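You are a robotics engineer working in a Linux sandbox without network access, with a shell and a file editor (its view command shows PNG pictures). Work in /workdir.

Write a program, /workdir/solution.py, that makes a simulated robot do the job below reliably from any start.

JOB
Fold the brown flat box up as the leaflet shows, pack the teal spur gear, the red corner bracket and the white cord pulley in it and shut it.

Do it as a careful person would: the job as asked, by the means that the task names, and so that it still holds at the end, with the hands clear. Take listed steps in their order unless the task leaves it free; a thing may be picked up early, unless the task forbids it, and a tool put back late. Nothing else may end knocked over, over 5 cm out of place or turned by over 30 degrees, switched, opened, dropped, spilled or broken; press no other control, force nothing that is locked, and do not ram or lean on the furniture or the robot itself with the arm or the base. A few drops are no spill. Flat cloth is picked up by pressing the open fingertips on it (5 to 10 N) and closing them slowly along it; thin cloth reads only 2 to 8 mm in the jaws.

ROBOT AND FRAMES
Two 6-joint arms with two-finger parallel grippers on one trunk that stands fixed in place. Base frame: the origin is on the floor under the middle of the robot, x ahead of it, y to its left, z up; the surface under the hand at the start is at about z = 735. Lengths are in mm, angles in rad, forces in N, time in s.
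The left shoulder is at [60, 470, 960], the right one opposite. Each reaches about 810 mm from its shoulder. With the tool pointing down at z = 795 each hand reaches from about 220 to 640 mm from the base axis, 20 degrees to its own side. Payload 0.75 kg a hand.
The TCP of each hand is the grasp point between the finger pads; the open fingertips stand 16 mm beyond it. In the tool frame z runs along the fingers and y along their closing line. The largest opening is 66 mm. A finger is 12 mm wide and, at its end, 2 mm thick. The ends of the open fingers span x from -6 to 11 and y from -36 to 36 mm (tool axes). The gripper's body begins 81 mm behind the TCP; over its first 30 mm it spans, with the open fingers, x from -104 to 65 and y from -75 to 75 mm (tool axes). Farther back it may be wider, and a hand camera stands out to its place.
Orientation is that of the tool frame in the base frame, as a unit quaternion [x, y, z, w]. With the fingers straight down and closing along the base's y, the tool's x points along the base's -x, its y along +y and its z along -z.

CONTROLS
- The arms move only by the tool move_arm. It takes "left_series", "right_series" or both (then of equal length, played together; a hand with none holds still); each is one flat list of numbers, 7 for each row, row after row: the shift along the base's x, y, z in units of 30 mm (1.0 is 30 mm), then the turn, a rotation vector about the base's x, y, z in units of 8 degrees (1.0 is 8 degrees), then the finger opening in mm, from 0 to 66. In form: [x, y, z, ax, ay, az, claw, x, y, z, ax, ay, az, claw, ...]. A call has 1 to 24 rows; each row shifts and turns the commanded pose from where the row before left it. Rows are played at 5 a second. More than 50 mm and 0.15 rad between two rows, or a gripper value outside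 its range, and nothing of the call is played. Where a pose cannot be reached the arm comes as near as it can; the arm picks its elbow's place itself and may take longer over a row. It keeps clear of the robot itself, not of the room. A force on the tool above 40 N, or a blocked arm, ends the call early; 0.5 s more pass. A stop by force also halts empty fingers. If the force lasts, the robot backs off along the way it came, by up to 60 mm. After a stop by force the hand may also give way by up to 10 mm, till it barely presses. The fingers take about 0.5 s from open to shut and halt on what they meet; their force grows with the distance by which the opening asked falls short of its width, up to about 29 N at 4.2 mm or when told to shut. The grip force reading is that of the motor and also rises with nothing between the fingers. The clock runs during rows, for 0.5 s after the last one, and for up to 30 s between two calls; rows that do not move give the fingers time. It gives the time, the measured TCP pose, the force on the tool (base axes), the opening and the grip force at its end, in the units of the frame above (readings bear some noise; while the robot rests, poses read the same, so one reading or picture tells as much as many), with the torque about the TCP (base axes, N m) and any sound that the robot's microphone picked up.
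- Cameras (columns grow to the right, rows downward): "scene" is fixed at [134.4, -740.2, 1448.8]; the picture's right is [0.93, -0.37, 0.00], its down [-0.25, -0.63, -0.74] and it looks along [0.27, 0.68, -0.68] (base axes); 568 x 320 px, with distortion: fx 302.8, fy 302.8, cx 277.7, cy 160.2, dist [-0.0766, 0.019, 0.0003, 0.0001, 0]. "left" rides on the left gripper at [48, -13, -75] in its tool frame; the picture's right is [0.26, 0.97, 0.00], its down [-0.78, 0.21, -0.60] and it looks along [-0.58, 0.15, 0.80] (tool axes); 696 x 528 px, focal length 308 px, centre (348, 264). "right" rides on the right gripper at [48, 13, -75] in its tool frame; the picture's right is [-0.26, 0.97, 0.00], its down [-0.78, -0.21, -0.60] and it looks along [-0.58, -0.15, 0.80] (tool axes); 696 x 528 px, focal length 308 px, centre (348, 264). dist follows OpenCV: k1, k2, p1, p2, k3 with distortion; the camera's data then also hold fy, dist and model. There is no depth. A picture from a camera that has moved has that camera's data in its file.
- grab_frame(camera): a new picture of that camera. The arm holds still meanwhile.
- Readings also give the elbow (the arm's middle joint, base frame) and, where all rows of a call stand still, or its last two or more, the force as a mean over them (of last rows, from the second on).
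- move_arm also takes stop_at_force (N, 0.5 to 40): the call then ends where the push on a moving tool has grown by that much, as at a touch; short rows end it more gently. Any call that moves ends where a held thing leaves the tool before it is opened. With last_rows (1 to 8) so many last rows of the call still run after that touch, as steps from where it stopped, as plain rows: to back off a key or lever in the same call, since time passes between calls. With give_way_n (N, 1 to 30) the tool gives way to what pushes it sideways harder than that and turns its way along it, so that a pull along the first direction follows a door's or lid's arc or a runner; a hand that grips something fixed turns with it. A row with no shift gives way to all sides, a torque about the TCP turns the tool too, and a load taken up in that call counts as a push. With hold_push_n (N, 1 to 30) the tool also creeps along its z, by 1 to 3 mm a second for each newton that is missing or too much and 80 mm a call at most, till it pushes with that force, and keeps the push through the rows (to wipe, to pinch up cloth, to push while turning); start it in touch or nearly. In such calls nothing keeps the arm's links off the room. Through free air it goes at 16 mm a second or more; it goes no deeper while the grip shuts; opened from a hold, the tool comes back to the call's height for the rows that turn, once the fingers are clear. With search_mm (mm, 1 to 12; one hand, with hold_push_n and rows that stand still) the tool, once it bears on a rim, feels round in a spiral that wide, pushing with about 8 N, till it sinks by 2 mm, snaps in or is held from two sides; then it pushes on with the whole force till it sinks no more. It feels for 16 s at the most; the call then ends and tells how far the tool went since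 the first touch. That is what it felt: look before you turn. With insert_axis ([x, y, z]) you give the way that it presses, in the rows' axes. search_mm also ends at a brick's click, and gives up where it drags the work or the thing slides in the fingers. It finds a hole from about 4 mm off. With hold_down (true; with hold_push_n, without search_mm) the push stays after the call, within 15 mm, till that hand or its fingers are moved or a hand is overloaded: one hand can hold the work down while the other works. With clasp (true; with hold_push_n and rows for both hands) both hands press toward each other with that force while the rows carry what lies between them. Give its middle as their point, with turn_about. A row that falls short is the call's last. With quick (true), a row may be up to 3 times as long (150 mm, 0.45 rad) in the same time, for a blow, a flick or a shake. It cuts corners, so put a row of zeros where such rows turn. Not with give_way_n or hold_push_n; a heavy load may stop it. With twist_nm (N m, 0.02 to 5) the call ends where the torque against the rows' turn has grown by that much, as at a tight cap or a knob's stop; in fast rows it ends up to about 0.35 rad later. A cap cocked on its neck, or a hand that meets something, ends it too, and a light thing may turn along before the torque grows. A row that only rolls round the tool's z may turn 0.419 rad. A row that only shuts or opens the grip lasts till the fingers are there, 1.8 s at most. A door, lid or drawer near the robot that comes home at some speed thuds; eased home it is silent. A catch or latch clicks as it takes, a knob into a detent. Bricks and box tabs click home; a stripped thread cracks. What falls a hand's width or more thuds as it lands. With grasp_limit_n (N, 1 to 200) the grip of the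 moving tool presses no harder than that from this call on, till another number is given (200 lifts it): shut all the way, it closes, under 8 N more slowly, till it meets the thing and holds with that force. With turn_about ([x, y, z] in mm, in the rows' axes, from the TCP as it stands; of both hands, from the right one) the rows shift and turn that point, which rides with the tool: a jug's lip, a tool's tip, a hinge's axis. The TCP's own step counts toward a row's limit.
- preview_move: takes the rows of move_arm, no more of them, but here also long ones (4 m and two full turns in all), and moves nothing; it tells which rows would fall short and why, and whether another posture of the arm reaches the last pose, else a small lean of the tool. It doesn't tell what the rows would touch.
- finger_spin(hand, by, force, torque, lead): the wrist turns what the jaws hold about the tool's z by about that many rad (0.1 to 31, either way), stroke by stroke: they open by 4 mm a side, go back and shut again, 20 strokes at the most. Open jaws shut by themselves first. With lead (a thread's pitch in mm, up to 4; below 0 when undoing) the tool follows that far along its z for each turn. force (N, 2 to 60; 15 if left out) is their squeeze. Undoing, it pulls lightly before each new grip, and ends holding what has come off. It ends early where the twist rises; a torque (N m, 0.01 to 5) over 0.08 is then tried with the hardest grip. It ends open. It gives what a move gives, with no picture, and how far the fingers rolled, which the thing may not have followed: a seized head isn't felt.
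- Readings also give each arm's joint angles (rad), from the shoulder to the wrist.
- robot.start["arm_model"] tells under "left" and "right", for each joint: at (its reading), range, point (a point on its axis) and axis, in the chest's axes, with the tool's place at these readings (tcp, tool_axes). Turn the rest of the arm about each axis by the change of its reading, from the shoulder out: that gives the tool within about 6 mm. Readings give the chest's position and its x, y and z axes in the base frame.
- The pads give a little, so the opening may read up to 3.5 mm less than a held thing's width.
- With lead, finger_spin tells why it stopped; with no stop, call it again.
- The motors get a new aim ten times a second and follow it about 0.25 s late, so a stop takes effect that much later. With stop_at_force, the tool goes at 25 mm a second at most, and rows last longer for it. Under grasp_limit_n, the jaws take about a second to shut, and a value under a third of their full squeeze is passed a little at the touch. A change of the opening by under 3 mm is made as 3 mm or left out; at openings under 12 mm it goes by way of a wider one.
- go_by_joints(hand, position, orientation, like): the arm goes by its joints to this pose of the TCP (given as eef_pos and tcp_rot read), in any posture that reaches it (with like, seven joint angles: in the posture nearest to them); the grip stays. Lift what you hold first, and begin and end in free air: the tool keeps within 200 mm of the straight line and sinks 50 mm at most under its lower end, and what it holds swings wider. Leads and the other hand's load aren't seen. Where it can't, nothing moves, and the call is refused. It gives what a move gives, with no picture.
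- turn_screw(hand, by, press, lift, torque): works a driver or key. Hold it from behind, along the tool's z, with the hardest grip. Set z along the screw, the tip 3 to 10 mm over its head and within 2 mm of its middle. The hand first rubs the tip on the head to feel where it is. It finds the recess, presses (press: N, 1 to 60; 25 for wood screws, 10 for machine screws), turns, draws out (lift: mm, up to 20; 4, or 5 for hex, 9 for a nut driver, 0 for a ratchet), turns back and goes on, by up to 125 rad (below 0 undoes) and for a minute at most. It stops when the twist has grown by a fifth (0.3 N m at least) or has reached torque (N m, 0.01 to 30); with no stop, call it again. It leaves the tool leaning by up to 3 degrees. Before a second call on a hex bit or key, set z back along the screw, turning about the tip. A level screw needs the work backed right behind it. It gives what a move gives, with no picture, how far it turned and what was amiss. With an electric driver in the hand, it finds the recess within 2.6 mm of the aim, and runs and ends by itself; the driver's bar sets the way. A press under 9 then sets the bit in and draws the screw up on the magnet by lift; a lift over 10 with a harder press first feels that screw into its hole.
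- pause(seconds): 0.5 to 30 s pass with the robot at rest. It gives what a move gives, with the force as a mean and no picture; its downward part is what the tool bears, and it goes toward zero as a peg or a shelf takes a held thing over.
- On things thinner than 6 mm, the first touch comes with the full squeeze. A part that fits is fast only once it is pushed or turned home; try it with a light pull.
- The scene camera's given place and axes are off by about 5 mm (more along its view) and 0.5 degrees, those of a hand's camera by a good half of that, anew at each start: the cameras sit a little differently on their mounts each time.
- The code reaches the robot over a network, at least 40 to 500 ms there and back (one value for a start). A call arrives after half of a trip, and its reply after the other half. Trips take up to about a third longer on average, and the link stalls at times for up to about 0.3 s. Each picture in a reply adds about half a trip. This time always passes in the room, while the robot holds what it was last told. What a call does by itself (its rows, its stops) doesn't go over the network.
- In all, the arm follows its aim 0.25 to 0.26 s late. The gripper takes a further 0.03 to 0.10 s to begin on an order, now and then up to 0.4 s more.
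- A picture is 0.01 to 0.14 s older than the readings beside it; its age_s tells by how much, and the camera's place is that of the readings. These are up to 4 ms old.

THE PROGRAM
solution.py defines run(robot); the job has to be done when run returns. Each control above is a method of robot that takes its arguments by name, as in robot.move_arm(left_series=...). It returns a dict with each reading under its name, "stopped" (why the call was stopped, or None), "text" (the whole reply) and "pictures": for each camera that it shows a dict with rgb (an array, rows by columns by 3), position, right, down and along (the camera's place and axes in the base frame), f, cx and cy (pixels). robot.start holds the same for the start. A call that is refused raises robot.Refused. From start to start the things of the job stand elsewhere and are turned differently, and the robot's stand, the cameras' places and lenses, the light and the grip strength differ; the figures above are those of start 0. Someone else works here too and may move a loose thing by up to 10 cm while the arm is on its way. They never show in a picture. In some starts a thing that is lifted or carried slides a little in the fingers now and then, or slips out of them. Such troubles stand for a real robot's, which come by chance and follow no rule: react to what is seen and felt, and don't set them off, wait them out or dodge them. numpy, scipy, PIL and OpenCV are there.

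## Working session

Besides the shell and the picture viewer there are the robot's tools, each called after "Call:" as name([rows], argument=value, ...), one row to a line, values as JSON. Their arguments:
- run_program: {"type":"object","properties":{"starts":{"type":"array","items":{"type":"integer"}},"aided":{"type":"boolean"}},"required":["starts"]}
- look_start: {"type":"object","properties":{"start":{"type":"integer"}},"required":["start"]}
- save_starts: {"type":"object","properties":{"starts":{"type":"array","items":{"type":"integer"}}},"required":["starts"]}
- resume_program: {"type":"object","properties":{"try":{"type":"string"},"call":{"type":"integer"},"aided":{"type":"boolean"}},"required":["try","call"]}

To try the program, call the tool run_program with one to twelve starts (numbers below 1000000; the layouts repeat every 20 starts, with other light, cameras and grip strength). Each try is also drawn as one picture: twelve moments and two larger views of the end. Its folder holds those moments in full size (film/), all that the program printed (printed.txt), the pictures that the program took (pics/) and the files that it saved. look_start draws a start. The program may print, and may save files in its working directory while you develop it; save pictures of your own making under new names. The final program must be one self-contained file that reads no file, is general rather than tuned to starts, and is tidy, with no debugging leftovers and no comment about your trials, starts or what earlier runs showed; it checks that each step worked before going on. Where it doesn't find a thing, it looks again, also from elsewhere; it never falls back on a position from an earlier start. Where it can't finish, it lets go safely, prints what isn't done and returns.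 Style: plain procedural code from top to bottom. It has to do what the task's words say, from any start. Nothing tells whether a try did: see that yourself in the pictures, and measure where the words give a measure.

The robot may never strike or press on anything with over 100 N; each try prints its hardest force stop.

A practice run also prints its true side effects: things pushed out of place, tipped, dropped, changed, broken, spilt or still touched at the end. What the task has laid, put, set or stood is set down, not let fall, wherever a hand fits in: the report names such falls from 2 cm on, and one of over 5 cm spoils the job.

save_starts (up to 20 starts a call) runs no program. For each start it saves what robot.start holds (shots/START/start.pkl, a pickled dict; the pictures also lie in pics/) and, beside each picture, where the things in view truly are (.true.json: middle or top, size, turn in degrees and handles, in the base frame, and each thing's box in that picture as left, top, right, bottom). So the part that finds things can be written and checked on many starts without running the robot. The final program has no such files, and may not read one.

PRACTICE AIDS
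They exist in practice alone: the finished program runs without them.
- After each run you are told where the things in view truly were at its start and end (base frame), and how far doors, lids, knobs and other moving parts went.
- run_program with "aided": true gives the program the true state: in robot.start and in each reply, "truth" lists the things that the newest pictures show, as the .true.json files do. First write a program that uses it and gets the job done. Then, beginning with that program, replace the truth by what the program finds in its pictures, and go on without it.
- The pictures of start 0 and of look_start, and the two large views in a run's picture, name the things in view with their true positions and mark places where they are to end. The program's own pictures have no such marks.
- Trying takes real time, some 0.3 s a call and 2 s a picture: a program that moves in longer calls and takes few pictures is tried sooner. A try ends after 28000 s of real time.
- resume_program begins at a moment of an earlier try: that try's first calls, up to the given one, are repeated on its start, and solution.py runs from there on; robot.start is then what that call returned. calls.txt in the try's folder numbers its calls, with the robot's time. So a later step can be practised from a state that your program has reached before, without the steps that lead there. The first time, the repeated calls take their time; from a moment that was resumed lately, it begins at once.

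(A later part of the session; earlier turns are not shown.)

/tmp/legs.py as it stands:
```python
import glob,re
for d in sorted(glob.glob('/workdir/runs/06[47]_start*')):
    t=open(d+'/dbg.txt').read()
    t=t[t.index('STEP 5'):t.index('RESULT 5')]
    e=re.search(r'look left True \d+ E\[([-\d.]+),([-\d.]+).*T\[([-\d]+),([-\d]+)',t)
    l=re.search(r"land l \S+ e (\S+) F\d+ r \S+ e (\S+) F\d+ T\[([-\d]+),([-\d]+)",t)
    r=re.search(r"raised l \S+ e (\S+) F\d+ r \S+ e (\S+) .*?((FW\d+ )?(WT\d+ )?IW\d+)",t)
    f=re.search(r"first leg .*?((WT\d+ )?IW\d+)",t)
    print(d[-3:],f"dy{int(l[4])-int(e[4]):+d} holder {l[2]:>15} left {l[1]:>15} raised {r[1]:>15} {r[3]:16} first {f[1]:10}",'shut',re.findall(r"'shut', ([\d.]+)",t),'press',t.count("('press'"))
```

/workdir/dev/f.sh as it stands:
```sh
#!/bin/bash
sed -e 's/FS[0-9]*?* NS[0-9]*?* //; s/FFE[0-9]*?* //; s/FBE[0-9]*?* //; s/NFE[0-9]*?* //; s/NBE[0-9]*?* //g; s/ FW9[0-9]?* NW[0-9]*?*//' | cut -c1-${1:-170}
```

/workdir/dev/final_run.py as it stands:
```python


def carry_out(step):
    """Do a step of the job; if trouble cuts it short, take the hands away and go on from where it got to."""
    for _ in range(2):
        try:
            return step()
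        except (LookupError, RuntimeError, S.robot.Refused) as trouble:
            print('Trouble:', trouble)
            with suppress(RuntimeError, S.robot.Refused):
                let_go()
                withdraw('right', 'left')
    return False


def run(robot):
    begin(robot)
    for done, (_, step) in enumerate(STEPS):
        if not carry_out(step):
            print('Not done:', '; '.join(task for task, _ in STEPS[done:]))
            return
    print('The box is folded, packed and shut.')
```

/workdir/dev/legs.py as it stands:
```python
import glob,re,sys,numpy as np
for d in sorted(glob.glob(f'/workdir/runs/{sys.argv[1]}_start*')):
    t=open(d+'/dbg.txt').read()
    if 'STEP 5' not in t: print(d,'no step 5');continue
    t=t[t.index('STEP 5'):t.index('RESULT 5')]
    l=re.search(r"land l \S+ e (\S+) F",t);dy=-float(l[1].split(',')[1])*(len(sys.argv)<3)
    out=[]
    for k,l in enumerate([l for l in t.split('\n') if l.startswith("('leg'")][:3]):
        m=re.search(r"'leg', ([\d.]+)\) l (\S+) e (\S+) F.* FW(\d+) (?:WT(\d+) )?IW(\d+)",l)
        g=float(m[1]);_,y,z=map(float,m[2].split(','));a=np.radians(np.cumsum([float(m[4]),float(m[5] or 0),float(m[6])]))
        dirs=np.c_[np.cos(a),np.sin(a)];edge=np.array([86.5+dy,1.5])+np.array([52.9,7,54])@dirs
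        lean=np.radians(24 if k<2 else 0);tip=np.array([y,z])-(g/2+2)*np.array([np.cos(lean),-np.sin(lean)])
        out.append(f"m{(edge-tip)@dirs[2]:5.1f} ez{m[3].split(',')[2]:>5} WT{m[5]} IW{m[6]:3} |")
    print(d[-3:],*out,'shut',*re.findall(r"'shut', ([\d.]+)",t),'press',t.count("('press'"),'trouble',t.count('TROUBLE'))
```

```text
truly, at the start (base frame, mm): brown flat box middle [448.0, -131.0, 736.0], turned 177.0 degrees; teal spur gear middle [629.0, 121.0, 743.0], turned -133.0 degrees; brown flat box inside top [448.0, -133.0, 738.0], turned 177.0 degrees; red corner bracket middle [435.0, 132.0, 743.0], turned 83.0 degrees; white cord pulley middle [323.0, 256.0, 743.0], turned 12.0 degrees; brown flat box right side middle [330.0, -126.0, 736.0], turned to 0.0 degrees (shut 90.0, open 0.0); brown flat box right back ear middle [325.0, -238.0, 736.0], turned to 0.0 degrees (shut 90.0, open 0.0); brown flat box right front ear middle [335.0, -13.0, 736.0], turned to -0.0 degrees (shut 90.0, open 0.0); brown flat box back wall middle [443.0, -244.0, 736.0], turned to -0.0 degrees (shut 90.0, open 0.0); brown flat box inner wall middle [456.0, 41.0, 736.0], turned to -0.0 degrees (shut 90.0, open 0.0); brown flat box right lid wing middle [330.0, -351.0, 736.0], turned to 0.0 degrees (shut 90.0, open 0.0); brown flat box wall top middle [454.0, 12.0, 736.0], turned to -0.0 degrees (shut 90.0, open 0.0); brown flat box front wall middle [453.0, -18.0, 736.0], turned to -0.0 degrees (shut 90.0, open 0.0); brown flat box lid middle [438.0, -352.0, 736.0], turned to 0.0 degrees (shut 90.0, open 0.0); brown flat box left side middle [566.0, -137.0, 736.0], turned to 0.0 degrees (shut 90.0, open 0.0); brown flat box left back ear middle [561.0, -249.0, 736.0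], turned to 0.0 degrees (shut 90.0, open 0.0)
truly, at the end (base frame, mm): brown flat box right back ear middle [302.0, -85.0, 763.0], turned to 89.5 degrees (shut 90.0, open 0.0); brown flat box wall top middle [369.0, 80.0, 790.0], turned to 88.5 degrees (shut 90.0, open 0.0); brown flat box back wall middle [364.0, -91.0, 763.0], turned to 87.7 degrees (shut 90.0, open 0.0); brown flat box front wall middle [369.0, 84.0, 763.0], turned to 89.5 degrees (shut 90.0, open 0.0); brown flat box inner wall middle [368.0, 77.0, 764.0], turned to 90.7 degrees (shut 90.0, open 0.0); brown flat box lid flap middle [368.0, 72.0, 763.0], turned to 86.1 degrees (shut 90.0, open 0.0); brown flat box lid middle [366.0, -10.0, 787.0], turned to 93.7 degrees (shut 90.0, open 0.0); brown flat box right lid wing middle [281.0, -5.0, 767.0], turned to 96.1 degrees (shut 90.0, open 0.0); brown flat box right side middle [275.0, -1.0, 763.0], turned to 89.5 degrees (shut 90.0, open 0.0); brown flat box left lid wing middle [451.0, -10.0, 767.0], turned to 95.1 degrees (shut 90.0, open 0.0); brown flat box left side middle [458.0, -6.0, 763.0], turned to 89.5 degrees (shut 90.0, open 0.0)
truly, parts that move: brown flat box right side turns from 90 (shut) to 0 (open) degrees: 0 at the start, 0 to 145.8 on the way, 89.5 at the end; brown flat box right back ear turns from 90 (shut) to 0 (open) degrees: 0 at the start, -26.4 to 146.4 on the way, 89.5 at the end; brown flat box right front ear turns from 90 (shut) to 0 (open) degrees: -0 at the start, -26.4 to 146.9 on the way, 89.6 at the end; brown flat box back wall turns from 90 (shut) to 0 (open) degrees: -0 at the start, -0.7 to 90.5 on the way, 87.7 at the end; brown flat box inner wall turns from 90 (shut) to 0 (open) degrees: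 -0 at the start, -0 to 119 on the way, 90.7 at the end; brown flat box right lid wing turns from 90 (shut) to 0 (open) degrees: 0 at the start, -0.2 to 162.4 on the way, 96.1 at the end; brown flat box wall top turns from 90 (shut) to 0 (open) degrees: -0 at the start, -0.1 to 88.9 on the way, 88.5 at the end; brown flat box front wall turns from 90 (shut) to 0 (open) degrees: -0 at the start, -0 to 90.5 on the way, 89.5 at the end

start 221: the program ran to its end; ended at 1133 s after 452 calls; force stops 0; side effects: none; picture: runs/068_start221/film.png
truly, at the start (base frame, mm): brown flat box middle [395.0, -16.0, 736.0], turned 153.0 degrees; teal spur gear middle [349.0, 333.0, 743.0], turned 104.0 degrees; brown flat box inside top [395.0, -18.0, 738.0], turned 153.0 degrees; red corner bracket middle [526.0, 231.0, 743.0], turned -34.0 degrees; white cord pulley middle [376.0, 248.0, 743.0], turned -49.0 degrees; brown flat box right side middle [290.0, 37.0, 736.0], turned to 0.0 degrees (shut 90.0, open 0.0); brown flat box back wall middle [344.0, -117.0, 736.0], turned to -0.0 degrees (shut 90.0, open 0.0); brown flat box right back ear middle [239.0, -63.0, 736.0], turned to 0.0 degrees (shut 90.0, open 0.0); brown flat box front wall middle [447.0, 85.0, 736.0], turned to -0.0 degrees (shut 90.0, open 0.0); brown flat box right front ear middle [341.0, 137.0, 736.0], turned to -0.0 degrees (shut 90.0, open 0.0); brown flat box left side middle [501.0, -70.0, 736.0], turned to -0.0 degrees (shut 90.0, open 0.0); brown flat box wall top middle [460.0, 111.0, 736.0], turned to -0.0 degrees (shut 90.0, open 0.0); brown flat box left back ear middle [449.0, -170.0, 736.0], turned to 0.0 degrees (shut 90.0, open 0.0); brown flat box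 inner wall middle [474.0, 137.0, 736.0], turned to -0.0 degrees (shut 90.0, open 0.0); brown flat box left front ear middle [552.0, 30.0, 736.0], turned to -0.0 degrees (shut 90.0, open 0.0); brown flat box lid middle [295.0, -214.0, 736.0], turned to -0.0 degrees (shut 90.0, open 0.0)
truly, at the end (base frame, mm): brown flat box wall top middle [371.0, 84.0, 790.0], turned to 89.0 degrees (shut 90.0, open 0.0); brown flat box right back ear middle [307.0, -82.0, 763.0], turned to 89.5 degrees (shut 90.0, open 0.0); brown flat box back wall middle [370.0, -87.0, 763.0], turned to 87.7 degrees (shut 90.0, open 0.0); brown flat box front wall middle [371.0, 88.0, 763.0], turned to 89.5 degrees (shut 90.0, open 0.0); brown flat box inner wall middle [371.0, 80.0, 764.0], turned to 90.3 degrees (shut 90.0, open 0.0); brown flat box lid flap middle [371.0, 76.0, 766.0], turned to 87.1 degrees (shut 90.0, open 0.0); brown flat box lid middle [370.0, -6.0, 789.0], turned to 92.6 degrees (shut 90.0, open 0.0); brown flat box right lid wing middle [286.0, -2.0, 769.0], turned to 97.0 degrees (shut 90.0, open 0.0); brown flat box right side middle [278.0, 1.0, 763.0], turned to 89.3 degrees (shut 90.0, open 0.0); brown flat box left lid wing middle [454.0, -4.0, 769.0], turned to 98.1 degrees (shut 90.0, open 0.0); brown flat box left side middle [462.0, 0.0, 763.0], turned to 89.3 degrees (shut 90.0, open 0.0)
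truly, parts that move: brown flat box right side turns from 90 (shut) to 0 (open) degrees: 0 at the start, 0 to 145.9 on the way, 89.3 at the end; brown flat box back wall turns from 90 (shut) to 0 (open) degrees: -0 at the start, -1.7 to 90.5 on the way, 87.7 at the end; brown flat box right back ear turns from 90 (shut) to 0 (open) degrees: 0 at the start, -26.7 to 146.6 on the way, 89.5 at the end; brown flat box front wall turns from 90 (shut) to 0 (open) degrees: -0 at the start, -0 to 90.6 on the way, 89.5 at the end; brown flat box right front ear turns from 90 (shut) to 0 (open) degrees: -0 at the start, -26.7 to 146.6 on the way, 89.6 at the end; brown flat box left side turns from 90 (shut) to 0 (open) degrees: -0 at the start, -0 to 147.4 on the way, 89.3 at the end; brown flat box wall top turns from 90 (shut) to 0 (open) degrees: -0 at the start, -0.1 to 89.2 on the way, 89 at the end; brown flat box left back ear turns from 90 (shut) to 0 (open) degrees: 0 at the start, -30 to 147.9 on the way, 89.5 at the end

start 230: the program ran to its end; ended at 1185 s after 491 calls; force stops 1, the hardest at 40 N; side effects: none; picture: runs/068_start230/film.png
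truly, at the start (base frame, mm): brown flat box middle [340.0, -31.0, 736.0], turned -168.0 degrees; teal spur gear middle [476.0, 249.0, 743.0], turned -40.0 degrees; brown flat box inside top [340.0, -33.0, 738.0], turned -168.0 degrees; red corner bracket middle [373.0, 292.0, 743.0], turned 169.0 degrees; white cord pulley middle [249.0, 208.0, 743.0], turned -43.0 degrees; brown flat box back wall middle [363.0, -142.0, 736.0], turned to -0.0 degrees (shut 90.0, open 0.0); brown flat box left side middle [455.0, -7.0, 736.0], turned to 0.0 degrees (shut 90.0, open 0.0); brown flat box right side middle [224.0, -56.0, 736.0], turned to 0.0 degrees (shut 90.0, open 0.0); brown flat box front wall middle [316.0, 79.0, 736.0], turned to -0.0 degrees (shut 90.0, open 0.0); brown flat box left back ear middle [479.0, -117.0, 736.0], turned to 0.0 degrees (shut 90.0, open 0.0); brown flat box right back ear middle [248.0, -166.0, 736.0], turned to 0.0 degrees (shut 90.0, open 0.0); brown flat box wall top middle [310.0, 109.0, 736.0], turned to -0.0 degrees (shut 90.0, open 0.0); brown flat box left front ear middle [432.0, 103.0, 736.0], turned to -0.0 degrees (shut 90.0, open 0.0); brown flat box inner wall middle [304.0, 137.0, 736.0], turned to -0.0 degrees (shut 90.0, open 0.0); brown flat box right front ear middle [201.0, 54.0, 736.0], turned to -0.0 degrees (shut 90.0, open 0.0); brown flat box lid middle [386.0, -248.0, 736.0], turned to 0.0 degrees (shut 90.0, open 0.0)
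truly, at the end (base frame, mm): brown flat box wall top middle [375.0, 85.0, 790.0], turned to 87.4 degrees (shut 90.0, open 0.0); brown flat box right back ear middle [308.0, -80.0, 763.0], turned to 89.5 degrees (shut 90.0, open 0.0); brown flat box back wall middle [371.0, -86.0, 763.0], turned to 87.6 degrees (shut 90.0, open 0.0); brown flat box front wall middle [375.0, 88.0, 763.0], turned to 89.5 degrees (shut 90.0, open 0.0); brown flat box inner wall middle [375.0, 81.0, 764.0], turned to 91.9 degrees (shut 90.0, open 0.0); brown flat box lid flap middle [374.0, 77.0, 767.0], turned to 87.2 degrees (shut 90.0, open 0.0); brown flat box lid middle [372.0, -6.0, 789.0], turned to 92.5 degrees (shut 90.0, open 0.0); brown flat box right lid wing middle [285.0, 0.0, 769.0], turned to 89.1 degrees (shut 90.0, open 0.0); brown flat box right side middle [281.0, 4.0, 763.0], turned to 89.3 degrees (shut 90.0, open 0.0); brown flat box left lid wing middle [457.0, -4.0, 769.0], turned to 95.8 degrees (shut 90.0, open 0.0); brown flat box left side middle [464.0, -1.0, 763.0], turned to 89.3 degrees (shut 90.0, open 0.0)
truly, parts that move: brown flat box back wall turns from 90 (shut) to 0 (open) degrees: -0 at the start, -1.7 to 90.5 on the way, 87.6 at the end; brown flat box left side turns from 90 (shut) to 0 (open) degrees: 0 at the start, 0 to 148.1 on the way, 89.3 at the end; brown flat box right side turns from 90 (shut) to 0 (open) degrees: 0 at the start, 0 to 146.8 on the way, 89.3 at the end; brown flat box front wall turns from 90 (shut) to 0 (open) degrees: -0 at the start, -0.1 to 90.5 on the way, 89.5 at the end; brown flat box left back ear turns from 90 (shut) to 0 (open) degrees: 0 at the start, -33.2 to 147.3 on the way, 89.5 at the end; brown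 flat box right back ear turns from 90 (shut) to 0 (open) degrees: 0 at the start, -27.9 to 146.7 on the way, 89.5 at the end; brown flat box wall top turns from 90 (shut) to 0 (open) degrees: -0 at the start, -0.2 to 87.6 on the way, 87.4 at the end; brown flat box left front ear turns from 90 (shut) to 0 (open) degrees: -0 at the start, -33.2 to 147.6 on the way, 89.6 at the end

start 237: the program ran to its end; ended at 1280 s after 525 calls; force stops 0; side effects: none; picture: runs/068_start237/film.png
truly, at the start (base frame, mm): brown flat box middle [413.0, -158.0, 736.0], turned 151.0 degrees; teal spur gear middle [469.0, 140.0, 743.0], turned 29.0 degrees; brown flat box inside top [412.0, -160.0, 738.0], turned 151.0 degrees; red corner bracket middle [257.0, 184.0, 743.0], turned 136.0 degrees; white cord pulley middle [305.0, 79.0, 743.0], turned -4.0 degrees; brown flat box right front ear middle [365.0, -2.0, 736.0], turned to -0.0 degrees (shut 90.0, open 0.0); brown flat box right side middle [310.0, -100.0, 736.0], turned to 0.0 degrees (shut 90.0, open 0.0); brown flat box inner wall middle [497.0, -8.0, 736.0], turned to -0.0 degrees (shut 90.0, open 0.0); brown flat box right back ear middle [255.0, -198.0, 736.0], turned to 0.0 degrees (shut 90.0, open 0.0); brown flat box wall top middle [483.0, -33.0, 736.0], turned to -0.0 degrees (shut 90.0, open 0.0); brown flat box back wall middle [357.0, -257.0, 736.0], turned to -0.0 degrees (shut 90.0, open 0.0); brown flat box front wall middle [468.0, -59.0, 736.0], turned to -0.0 degrees (shut 90.0, open 0.0); brown flat box right lid wing middle [208.0, -301.0, 736.0], turned to 0.0 degrees (shut 90.0, open 0.0); brown flat box lid middle [304.0, -351.0, 736.0], turned to 0.0 degrees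 (shut 90.0, open 0.0); brown flat box left side middle [516.0, -216.0, 736.0], turned to 0.0 degrees (shut 90.0, open 0.0); brown flat box left back ear middle [460.0, -314.0, 736.0], turned to 0.0 degrees (shut 90.0, open 0.0)
truly, at the end (base frame, mm): brown flat box right back ear middle [311.0, -87.0, 763.0], turned to 89.5 degrees (shut 90.0, open 0.0); brown flat box wall top middle [377.0, 79.0, 790.0], turned to 88.7 degrees (shut 90.0, open 0.0); brown flat box back wall middle [374.0, -92.0, 763.0], turned to 87.7 degrees (shut 90.0, open 0.0); brown flat box front wall middle [377.0, 82.0, 763.0], turned to 89.5 degrees (shut 90.0, open 0.0); brown flat box inner wall middle [377.0, 75.0, 764.0], turned to 90.5 degrees (shut 90.0, open 0.0); brown flat box lid flap middle [377.0, 70.0, 767.0], turned to 87.1 degrees (shut 90.0, open 0.0); brown flat box lid middle [375.0, -12.0, 789.0], turned to 92.6 degrees (shut 90.0, open 0.0); brown flat box right lid wing middle [290.0, -7.0, 769.0], turned to 95.6 degrees (shut 90.0, open 0.0); brown flat box right side middle [283.0, -3.0, 763.0], turned to 89.3 degrees (shut 90.0, open 0.0); brown flat box left lid wing middle [460.0, -10.0, 769.0], turned to 97.5 degrees (shut 90.0, open 0.0); brown flat box left side middle [467.0, -6.0, 763.0], turned to 89.3 degrees (shut 90.0, open 0.0); box leaflet middle [700.0, -288.0, 868.0], turned -101.0 degrees
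truly, parts that move: brown flat box right front ear turns from 90 (shut) to 0 (open) degrees: -0 at the start, -24.5 to 147.2 on the way, 89.6 at the end; brown flat box right side turns from 90 (shut) to 0 (open) degrees: 0 at the start, 0 to 145.2 on the way, 89.3 at the end; brown flat box inner wall turns from 90 (shut) to 0 (open) degrees: -0 at the start, -0 to 123.7 on the way, 90.5 at the end; brown flat box right back ear turns from 90 (shut) to 0 (open) degrees: 0 at the start, -24.5 to 146.9 on the way, 89.5 at the end; brown flat box wall top turns from 90 (shut) to 0 (open) degrees: -0 at the start, -0.1 to 89 on the way, 88.7 at the end; brown flat box back wall turns from 90 (shut) to 0 (open) degrees: -0 at the start, -1.9 to 90.5 on the way, 87.7 at the end; brown flat box front wall turns from 90 (shut) to 0 (open) degrees: -0 at the start, -0.5 to 90.6 on the way, 89.5 at the end; brown flat box right lid wing turns from 90 (shut) to 0 (open) degrees: 0 at the start, 0 to 161.1 on the way, 95.6 at the end

start 226: the program ran to its end; ended at 1261 s after 505 calls; force stops 0; side effects: none; picture: runs/068_start226/film.png
truly, at the start (base frame, mm): brown flat box middle [468.0, -201.0, 736.0], turned 179.0 degrees; teal spur gear middle [446.0, 144.0, 743.0], turned -86.0 degrees; brown flat box inside top [468.0, -203.0, 738.0], turned 179.0 degrees; red corner bracket middle [332.0, 23.0, 743.0], turned 152.0 degrees; white cord pulley middle [577.0, 158.0, 743.0], turned 102.0 degrees; brown flat box right side middle [350.0, -198.0, 736.0], turned to 0.0 degrees (shut 90.0, open 0.0); brown flat box right back ear middle [347.0, -311.0, 736.0], turned to 0.0 degrees (shut 90.0, open 0.0); brown flat box right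 front ear middle [353.0, -86.0, 736.0], turned to -0.0 degrees (shut 90.0, open 0.0); brown flat box back wall middle [465.0, -314.0, 736.0], turned to -0.0 degrees (shut 90.0, open 0.0); brown flat box front wall middle [471.0, -88.0, 736.0], turned to -0.0 degrees (shut 90.0, open 0.0); brown flat box wall top middle [472.0, -58.0, 736.0], turned to -0.0 degrees (shut 90.0, open 0.0); brown flat box inner wall middle [472.0, -29.0, 736.0], turned to -0.0 degrees (shut 90.0, open 0.0); brown flat box right lid wing middle [355.0, -423.0, 736.0], turned to 0.0 degrees (shut 90.0, open 0.0); brown flat box left side middle [586.0, -204.0, 736.0], turned to 0.0 degrees (shut 90.0, open 0.0); brown flat box lid middle [463.0, -422.0, 736.0], turned to 0.0 degrees (shut 90.0, open 0.0); brown flat box left back ear middle [583.0, -317.0, 736.0], turned to 0.0 degrees (shut 90.0, open 0.0)
truly, at the end (base frame, mm): brown flat box right back ear middle [306.0, -96.0, 763.0], turned to 89.5 degrees (shut 90.0, open 0.0); brown flat box back wall middle [368.0, -100.0, 763.0], turned to 87.7 degrees (shut 90.0, open 0.0); brown flat box wall top middle [368.0, 71.0, 789.0], turned to 94.0 degrees (shut 90.0, open 0.0); brown flat box front wall middle [368.0, 75.0, 763.0], turned to 89.5 degrees (shut 90.0, open 0.0); brown flat box inner wall middle [368.0, 67.0, 763.0], turned to 85.3 degrees (shut 90.0, open 0.0); brown flat box lid flap middle [368.0, 63.0, 765.0], turned to 86.6 degrees (shut 90.0, open 0.0); brown flat box right lid wing middle [283.0, -16.0, 768.0], turned to 96.4 degrees (shut 90.0, open 0.0); brown flat box lid middle [368.0, -19.0, 788.0], turned to 93.2 degrees (shut 90.0, open 0.0); brown flat box right side middle [276.0, -12.0, 763.0], turned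 to 89.8 degrees (shut 90.0, open 0.0); brown flat box left lid wing middle [452.0, -16.0, 768.0], turned to 97.9 degrees (shut 90.0, open 0.0); brown flat box left side middle [459.0, -12.0, 763.0], turned to 90.0 degrees (shut 90.0, open 0.0)
truly, parts that move: brown flat box right side turns from 90 (shut) to 0 (open) degrees: 0 at the start, 0 to 143 on the way, 89.8 at the end; brown flat box right back ear turns from 90 (shut) to 0 (open) degrees: 0 at the start, -18.3 to 147.1 on the way, 89.5 at the end; brown flat box right front ear turns from 90 (shut) to 0 (open) degrees: -0 at the start, -18.3 to 146.7 on the way, 89.6 at the end; brown flat box back wall turns from 90 (shut) to 0 (open) degrees: -0 at the start, -0.8 to 90.5 on the way, 87.7 at the end; brown flat box front wall turns from 90 (shut) to 0 (open) degrees: -0 at the start, -1.3 to 90.5 on the way, 89.5 at the end; brown flat box wall top turns from 90 (shut) to 0 (open) degrees: -0 at the start, -0.1 to 97.6 on the way, 94 at the end; brown flat box inner wall turns from 90 (shut) to 0 (open) degrees: -0 at the start, -0 to 108.6 on the way, 85.3 at the end; brown flat box right lid wing turns from 90 (shut) to 0 (open) degrees: 0 at the start, -0.4 to 162.7 on the way, 96.4 at the end

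start 235: the program ran to its end; ended at 1223 s after 500 calls; force stops 0; side effects: none; picture: runs/068_start235/film.png
truly, at the start (base frame, mm): brown flat box middle [463.0, -79.0, 736.0], turned -170.0 degrees; teal spur gear middle [342.0, 183.0, 743.0], turned 145.0 degrees; brown flat box inside top [463.0, -81.0, 738.0], turned -170.0 degrees; red corner bracket middle [540.0, 184.0, 743.0], turned -164.0 degrees; white cord pulley middle [416.0, 157.0, 743.0], turned -87.0 degrees; brown flat box right side middle [347.0, -100.0, 736.0], turned to 0.0 degrees (shut 90.0, open 0.0); brown flat box right front ear middle [327.0, 11.0, 736.0], turned to -0.0 degrees (shut 90.0, open 0.0); brown flat box right back ear middle [367.0, -211.0, 736.0], turned to 0.0 degrees (shut 90.0, open 0.0); brown flat box inner wall middle [433.0, 90.0, 736.0], turned to -0.0 degrees (shut 90.0, open 0.0); brown flat box front wall middle [443.0, 32.0, 736.0], turned to -0.0 degrees (shut 90.0, open 0.0); brown flat box back wall middle [483.0, -191.0, 736.0], turned to -0.0 degrees (shut 90.0, open 0.0); brown flat box wall top middle [438.0, 61.0, 736.0], turned to -0.0 degrees (shut 90.0, open 0.0); brown flat box right lid wing middle [397.0, -320.0, 736.0], turned to 0.0 degrees (shut 90.0, open 0.0); brown flat box left side middle [579.0, -59.0, 736.0], turned to 0.0 degrees (shut 90.0, open 0.0); brown flat box lid middle [502.0, -297.0, 736.0], turned to 0.0 degrees (shut 90.0, open 0.0); brown flat box left front ear middle [560.0, 52.0, 736.0], turned to -0.0 degrees (shut 90.0, open 0.0)
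truly, at the end (base frame, mm): brown flat box wall top middle [369.0, 81.0, 790.0], turned to 88.7 degrees (shut 90.0, open 0.0); brown flat box back wall middle [368.0, -90.0, 763.0], turned to 87.7 degrees (shut 90.0, open 0.0); brown flat box front wall middle [369.0, 84.0, 763.0], turned to 89.5 degrees (shut 90.0, open 0.0); brown flat box inner wall middle [369.0, 77.0, 764.0], turned to 90.5 degrees (shut 90.0, open 0.0); brown flat box lid flap middle [369.0, 72.0, 764.0], turned to 86.3 degrees (shut 90.0, open 0.0); brown flat box lid middle [368.0, -10.0, 788.0], turned to 93.5 degrees (shut 90.0, open 0.0); brown flat box right lid wing middle [284.0, -7.0, 767.0], turned to 96.3 degrees (shut 90.0, open 0.0); brown flat box right side middle [277.0, -2.0, 763.0], turned to 89.5 degrees (shut 90.0, open 0.0); brown flat box left lid wing middle [453.0, -7.0, 767.0], turned to 96.6 degrees (shut 90.0, open 0.0); brown flat box left side middle [460.0, -3.0, 763.0], turned to 89.5 degrees (shut 90.0, open 0.0)
truly, parts that move: brown flat box right side turns from 90 (shut) to 0 (open) degrees: 0 at the start, 0 to 143.9 on the way, 89.5 at the end; brown flat box right front ear turns from 90 (shut) to 0 (open) degrees: -0 at the start, -20.9 to 146.4 on the way, 89.6 at the end; brown flat box right back ear turns from 90 (shut) to 0 (open) degrees: 0 at the start, -20.9 to 146.6 on the way, 89.5 at the end; brown flat box inner wall turns from 90 (shut) to 0 (open) degrees: -0 at the start, -0 to 110.1 on the way, 90.5 at the end; brown flat box front wall turns from 90 (shut) to 0 (open) degrees: -0 at the start, -0.1 to 90.5 on the way, 89.5 at the end; brown flat box back wall turns from 90 (shut) to 0 (open) degrees: -0 at the start, -1.5 to 90.5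 on the way, 87.7 at the end; brown flat box wall top turns from 90 (shut) to 0 (open) degrees: -0 at the start, -0.1 to 88.8 on the way, 88.7 at the end; brown flat box right lid wing turns from 90 (shut) to 0 (open) degrees: 0 at the start, -0.1 to 163.5 on the way, 96.3 at the end
```

```bash
cd /workdir; python3 dev/legs.py 068; grep -c TROUBLE runs/068_start*/dbg.txt | tr '\n' ' '; echo; grep -B5 -A2 "TROUBLE" runs/068_start230/dbg.txt | grep -v "take over" | dev/f.sh 200; grep -h "RESULT" runs/068_start*/dbg.txt | awk '{print $3,$4}' | sort | uniq -c | tr '\n' ';'; python3 dev/build_final.py && cp solution.py tmp/final_v3.py && rm -rf tmp/src_v3 && cp -r src tmp/src_v3
```

```text
205 m 20.8 ez  1.1 WT25 IW23  | m 12.9 ez  2.6 WT57 IW32  | m  3.3 ez  1.6 WT80 IW78  | shut 8.1 press 2 trouble 0
216 m 18.4 ez  0.6 WT16 IW35  | m 10.6 ez  1.7 WT20 IW67  | m -1.8 ez  1.6 WT34 IW120 | shut 8.3 press 4 trouble 0
221 m 19.1 ez  0.3 WT18 IW30  | m 12.0 ez  0.9 WT27 IW57  | m  1.4 ez -4.1 WT33 IW115 | shut 9.2 press 4 trouble 0
223 m 17.7 ez -1.0 WT23 IW23  | m 10.4 ez  0.9 WT53 IW34  | m  1.5 ez  2.0 WT72 IW85  | shut 8.5 press 2 trouble 0
224 m 21.7 ez  1.0 WT33 IW11  | m 18.4 ez  0.5 WT62 IW15  | m  5.3 ez  1.8 WT98 IW57  | shut 8.4 press 2 trouble 0
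226 m 20.5 ez  1.1 WT36 IW11  | m 15.3 ez  0.7 WT63 IW17  | m  4.9 ez  3.2 WT97 IW60  | shut 8.2 press 2 trouble 0
227 m 18.6 ez  0.1 WT24 IW25  | m 11.4 ez  2.1 WT51 IW37  | m -1.7 ez  3.9 WT57 IW100 | shut 8.8 press 4 trouble 0
229 m 18.4 ez  0.7 WT21 IW28  | m 13.1 ez  1.4 WT43 IW40  | m  4.8 ez  3.4 WT97 IW60  | shut 8.4 press 2 trouble 0
230 m 21.7 ez  0.7 WT23 IW25  | m 15.8 ez  0.8 WT48 IW35  | m -7.2 ez  8.0 WT55 IW101 | shut 8.4 press 4 trouble 0
231 m 20.1 ez  1.9 WT18 IW34  | m 12.1 ez  2.9 WT24 IW64  | m  4.1 ez -8.5 WT30 IW114 | shut 8.8 press 4 trouble 0
235 m 19.5 ez  1.2 WT26 IW24  | m 12.4 ez  3.0 WT56 IW33  | m  1.0 ez  3.5 WT70 IW88  | shut 8.4 press 2 trouble 0
237 m 20.1 ez  0.5 WT19 IW30  | m 12.5 ez  1.1 WT28 IW58  | m  3.8 ez -7.8 WT32 IW113 | shut 9.2 press 4 trouble 0
runs/068_start205/dbg.txt:0 runs/068_start216/dbg.txt:0 runs/068_start221/dbg.txt:0 runs/068_start223/dbg.txt:0 runs/068_start224/dbg.txt:0 runs/068_start226/dbg.txt:0 runs/068_start227/dbg.txt:0 runs/068_start229/dbg.txt:0 runs/068_start230/dbg.txt:1 runs/068_start231/dbg.txt:0 runs/068_start235/dbg.txt:0 runs/068_start237/dbg.txt:0 
('down', 'red corner bracket', 14) l -7.7,300.6,4.0 e 0.9,-1.3,-0.0 F4 T[374,-10,-1 FW90 WT88 IW92 BW37 L15 FL55]
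('gripped', 55.1) l -7.5,299.5,3.4 e 0.8,-0.2,0.6 F4 T[374,-10,-1 FW90 WT88 IW92 BW37 L15 FL55]
  ! 379 stopped in row 2 (left hand): the force on the tool passed its limit at 40 N (the readings are from after the stop); the commanded pose is now the measured one stopped in row 2 (left hand): th
TROUBLE pack ('red corner bracket',) stopped in row 2 (left hand): the force on the tool passed its limit at 40 N (the readings are from after the stop); the commanded pose is now the measured one T[3
look left True 76 E[372.1,-11.8,-1.3 FW90 WT90 IW90 BW36 L16 FL60] T[374,-10,-1 FS89 NS89 FFE90 FBE87? NFE90 FW90 WT88 IW92 BW37? L15 FW97 NW89 FL55]
('down', 'teal spur gear', 14) l 95.1,263.8,1.0 e 2.1,-3.3,3.0 F8 T[374,-10,-1 FW90 WT88 IW92 BW37? L15 FL55]
     12 0 True;     12 1 True;     12 2 True;     12 3 True;     12 4 True;     12 5 True;     12 6 True;     12 7 True;     12 8 True;     12 9 True;unused top set()
1655 lines; long: []
```

```bash
cd /workdir && ls && cmp solution.py tmp/final_v3.py && wc solution.py
```

```text
__pycache__
dev
dry.sh
mk.sh
pics
runs
shots
solution.py
src
start0
tmp
 1655 10320 73887 solution.py
```

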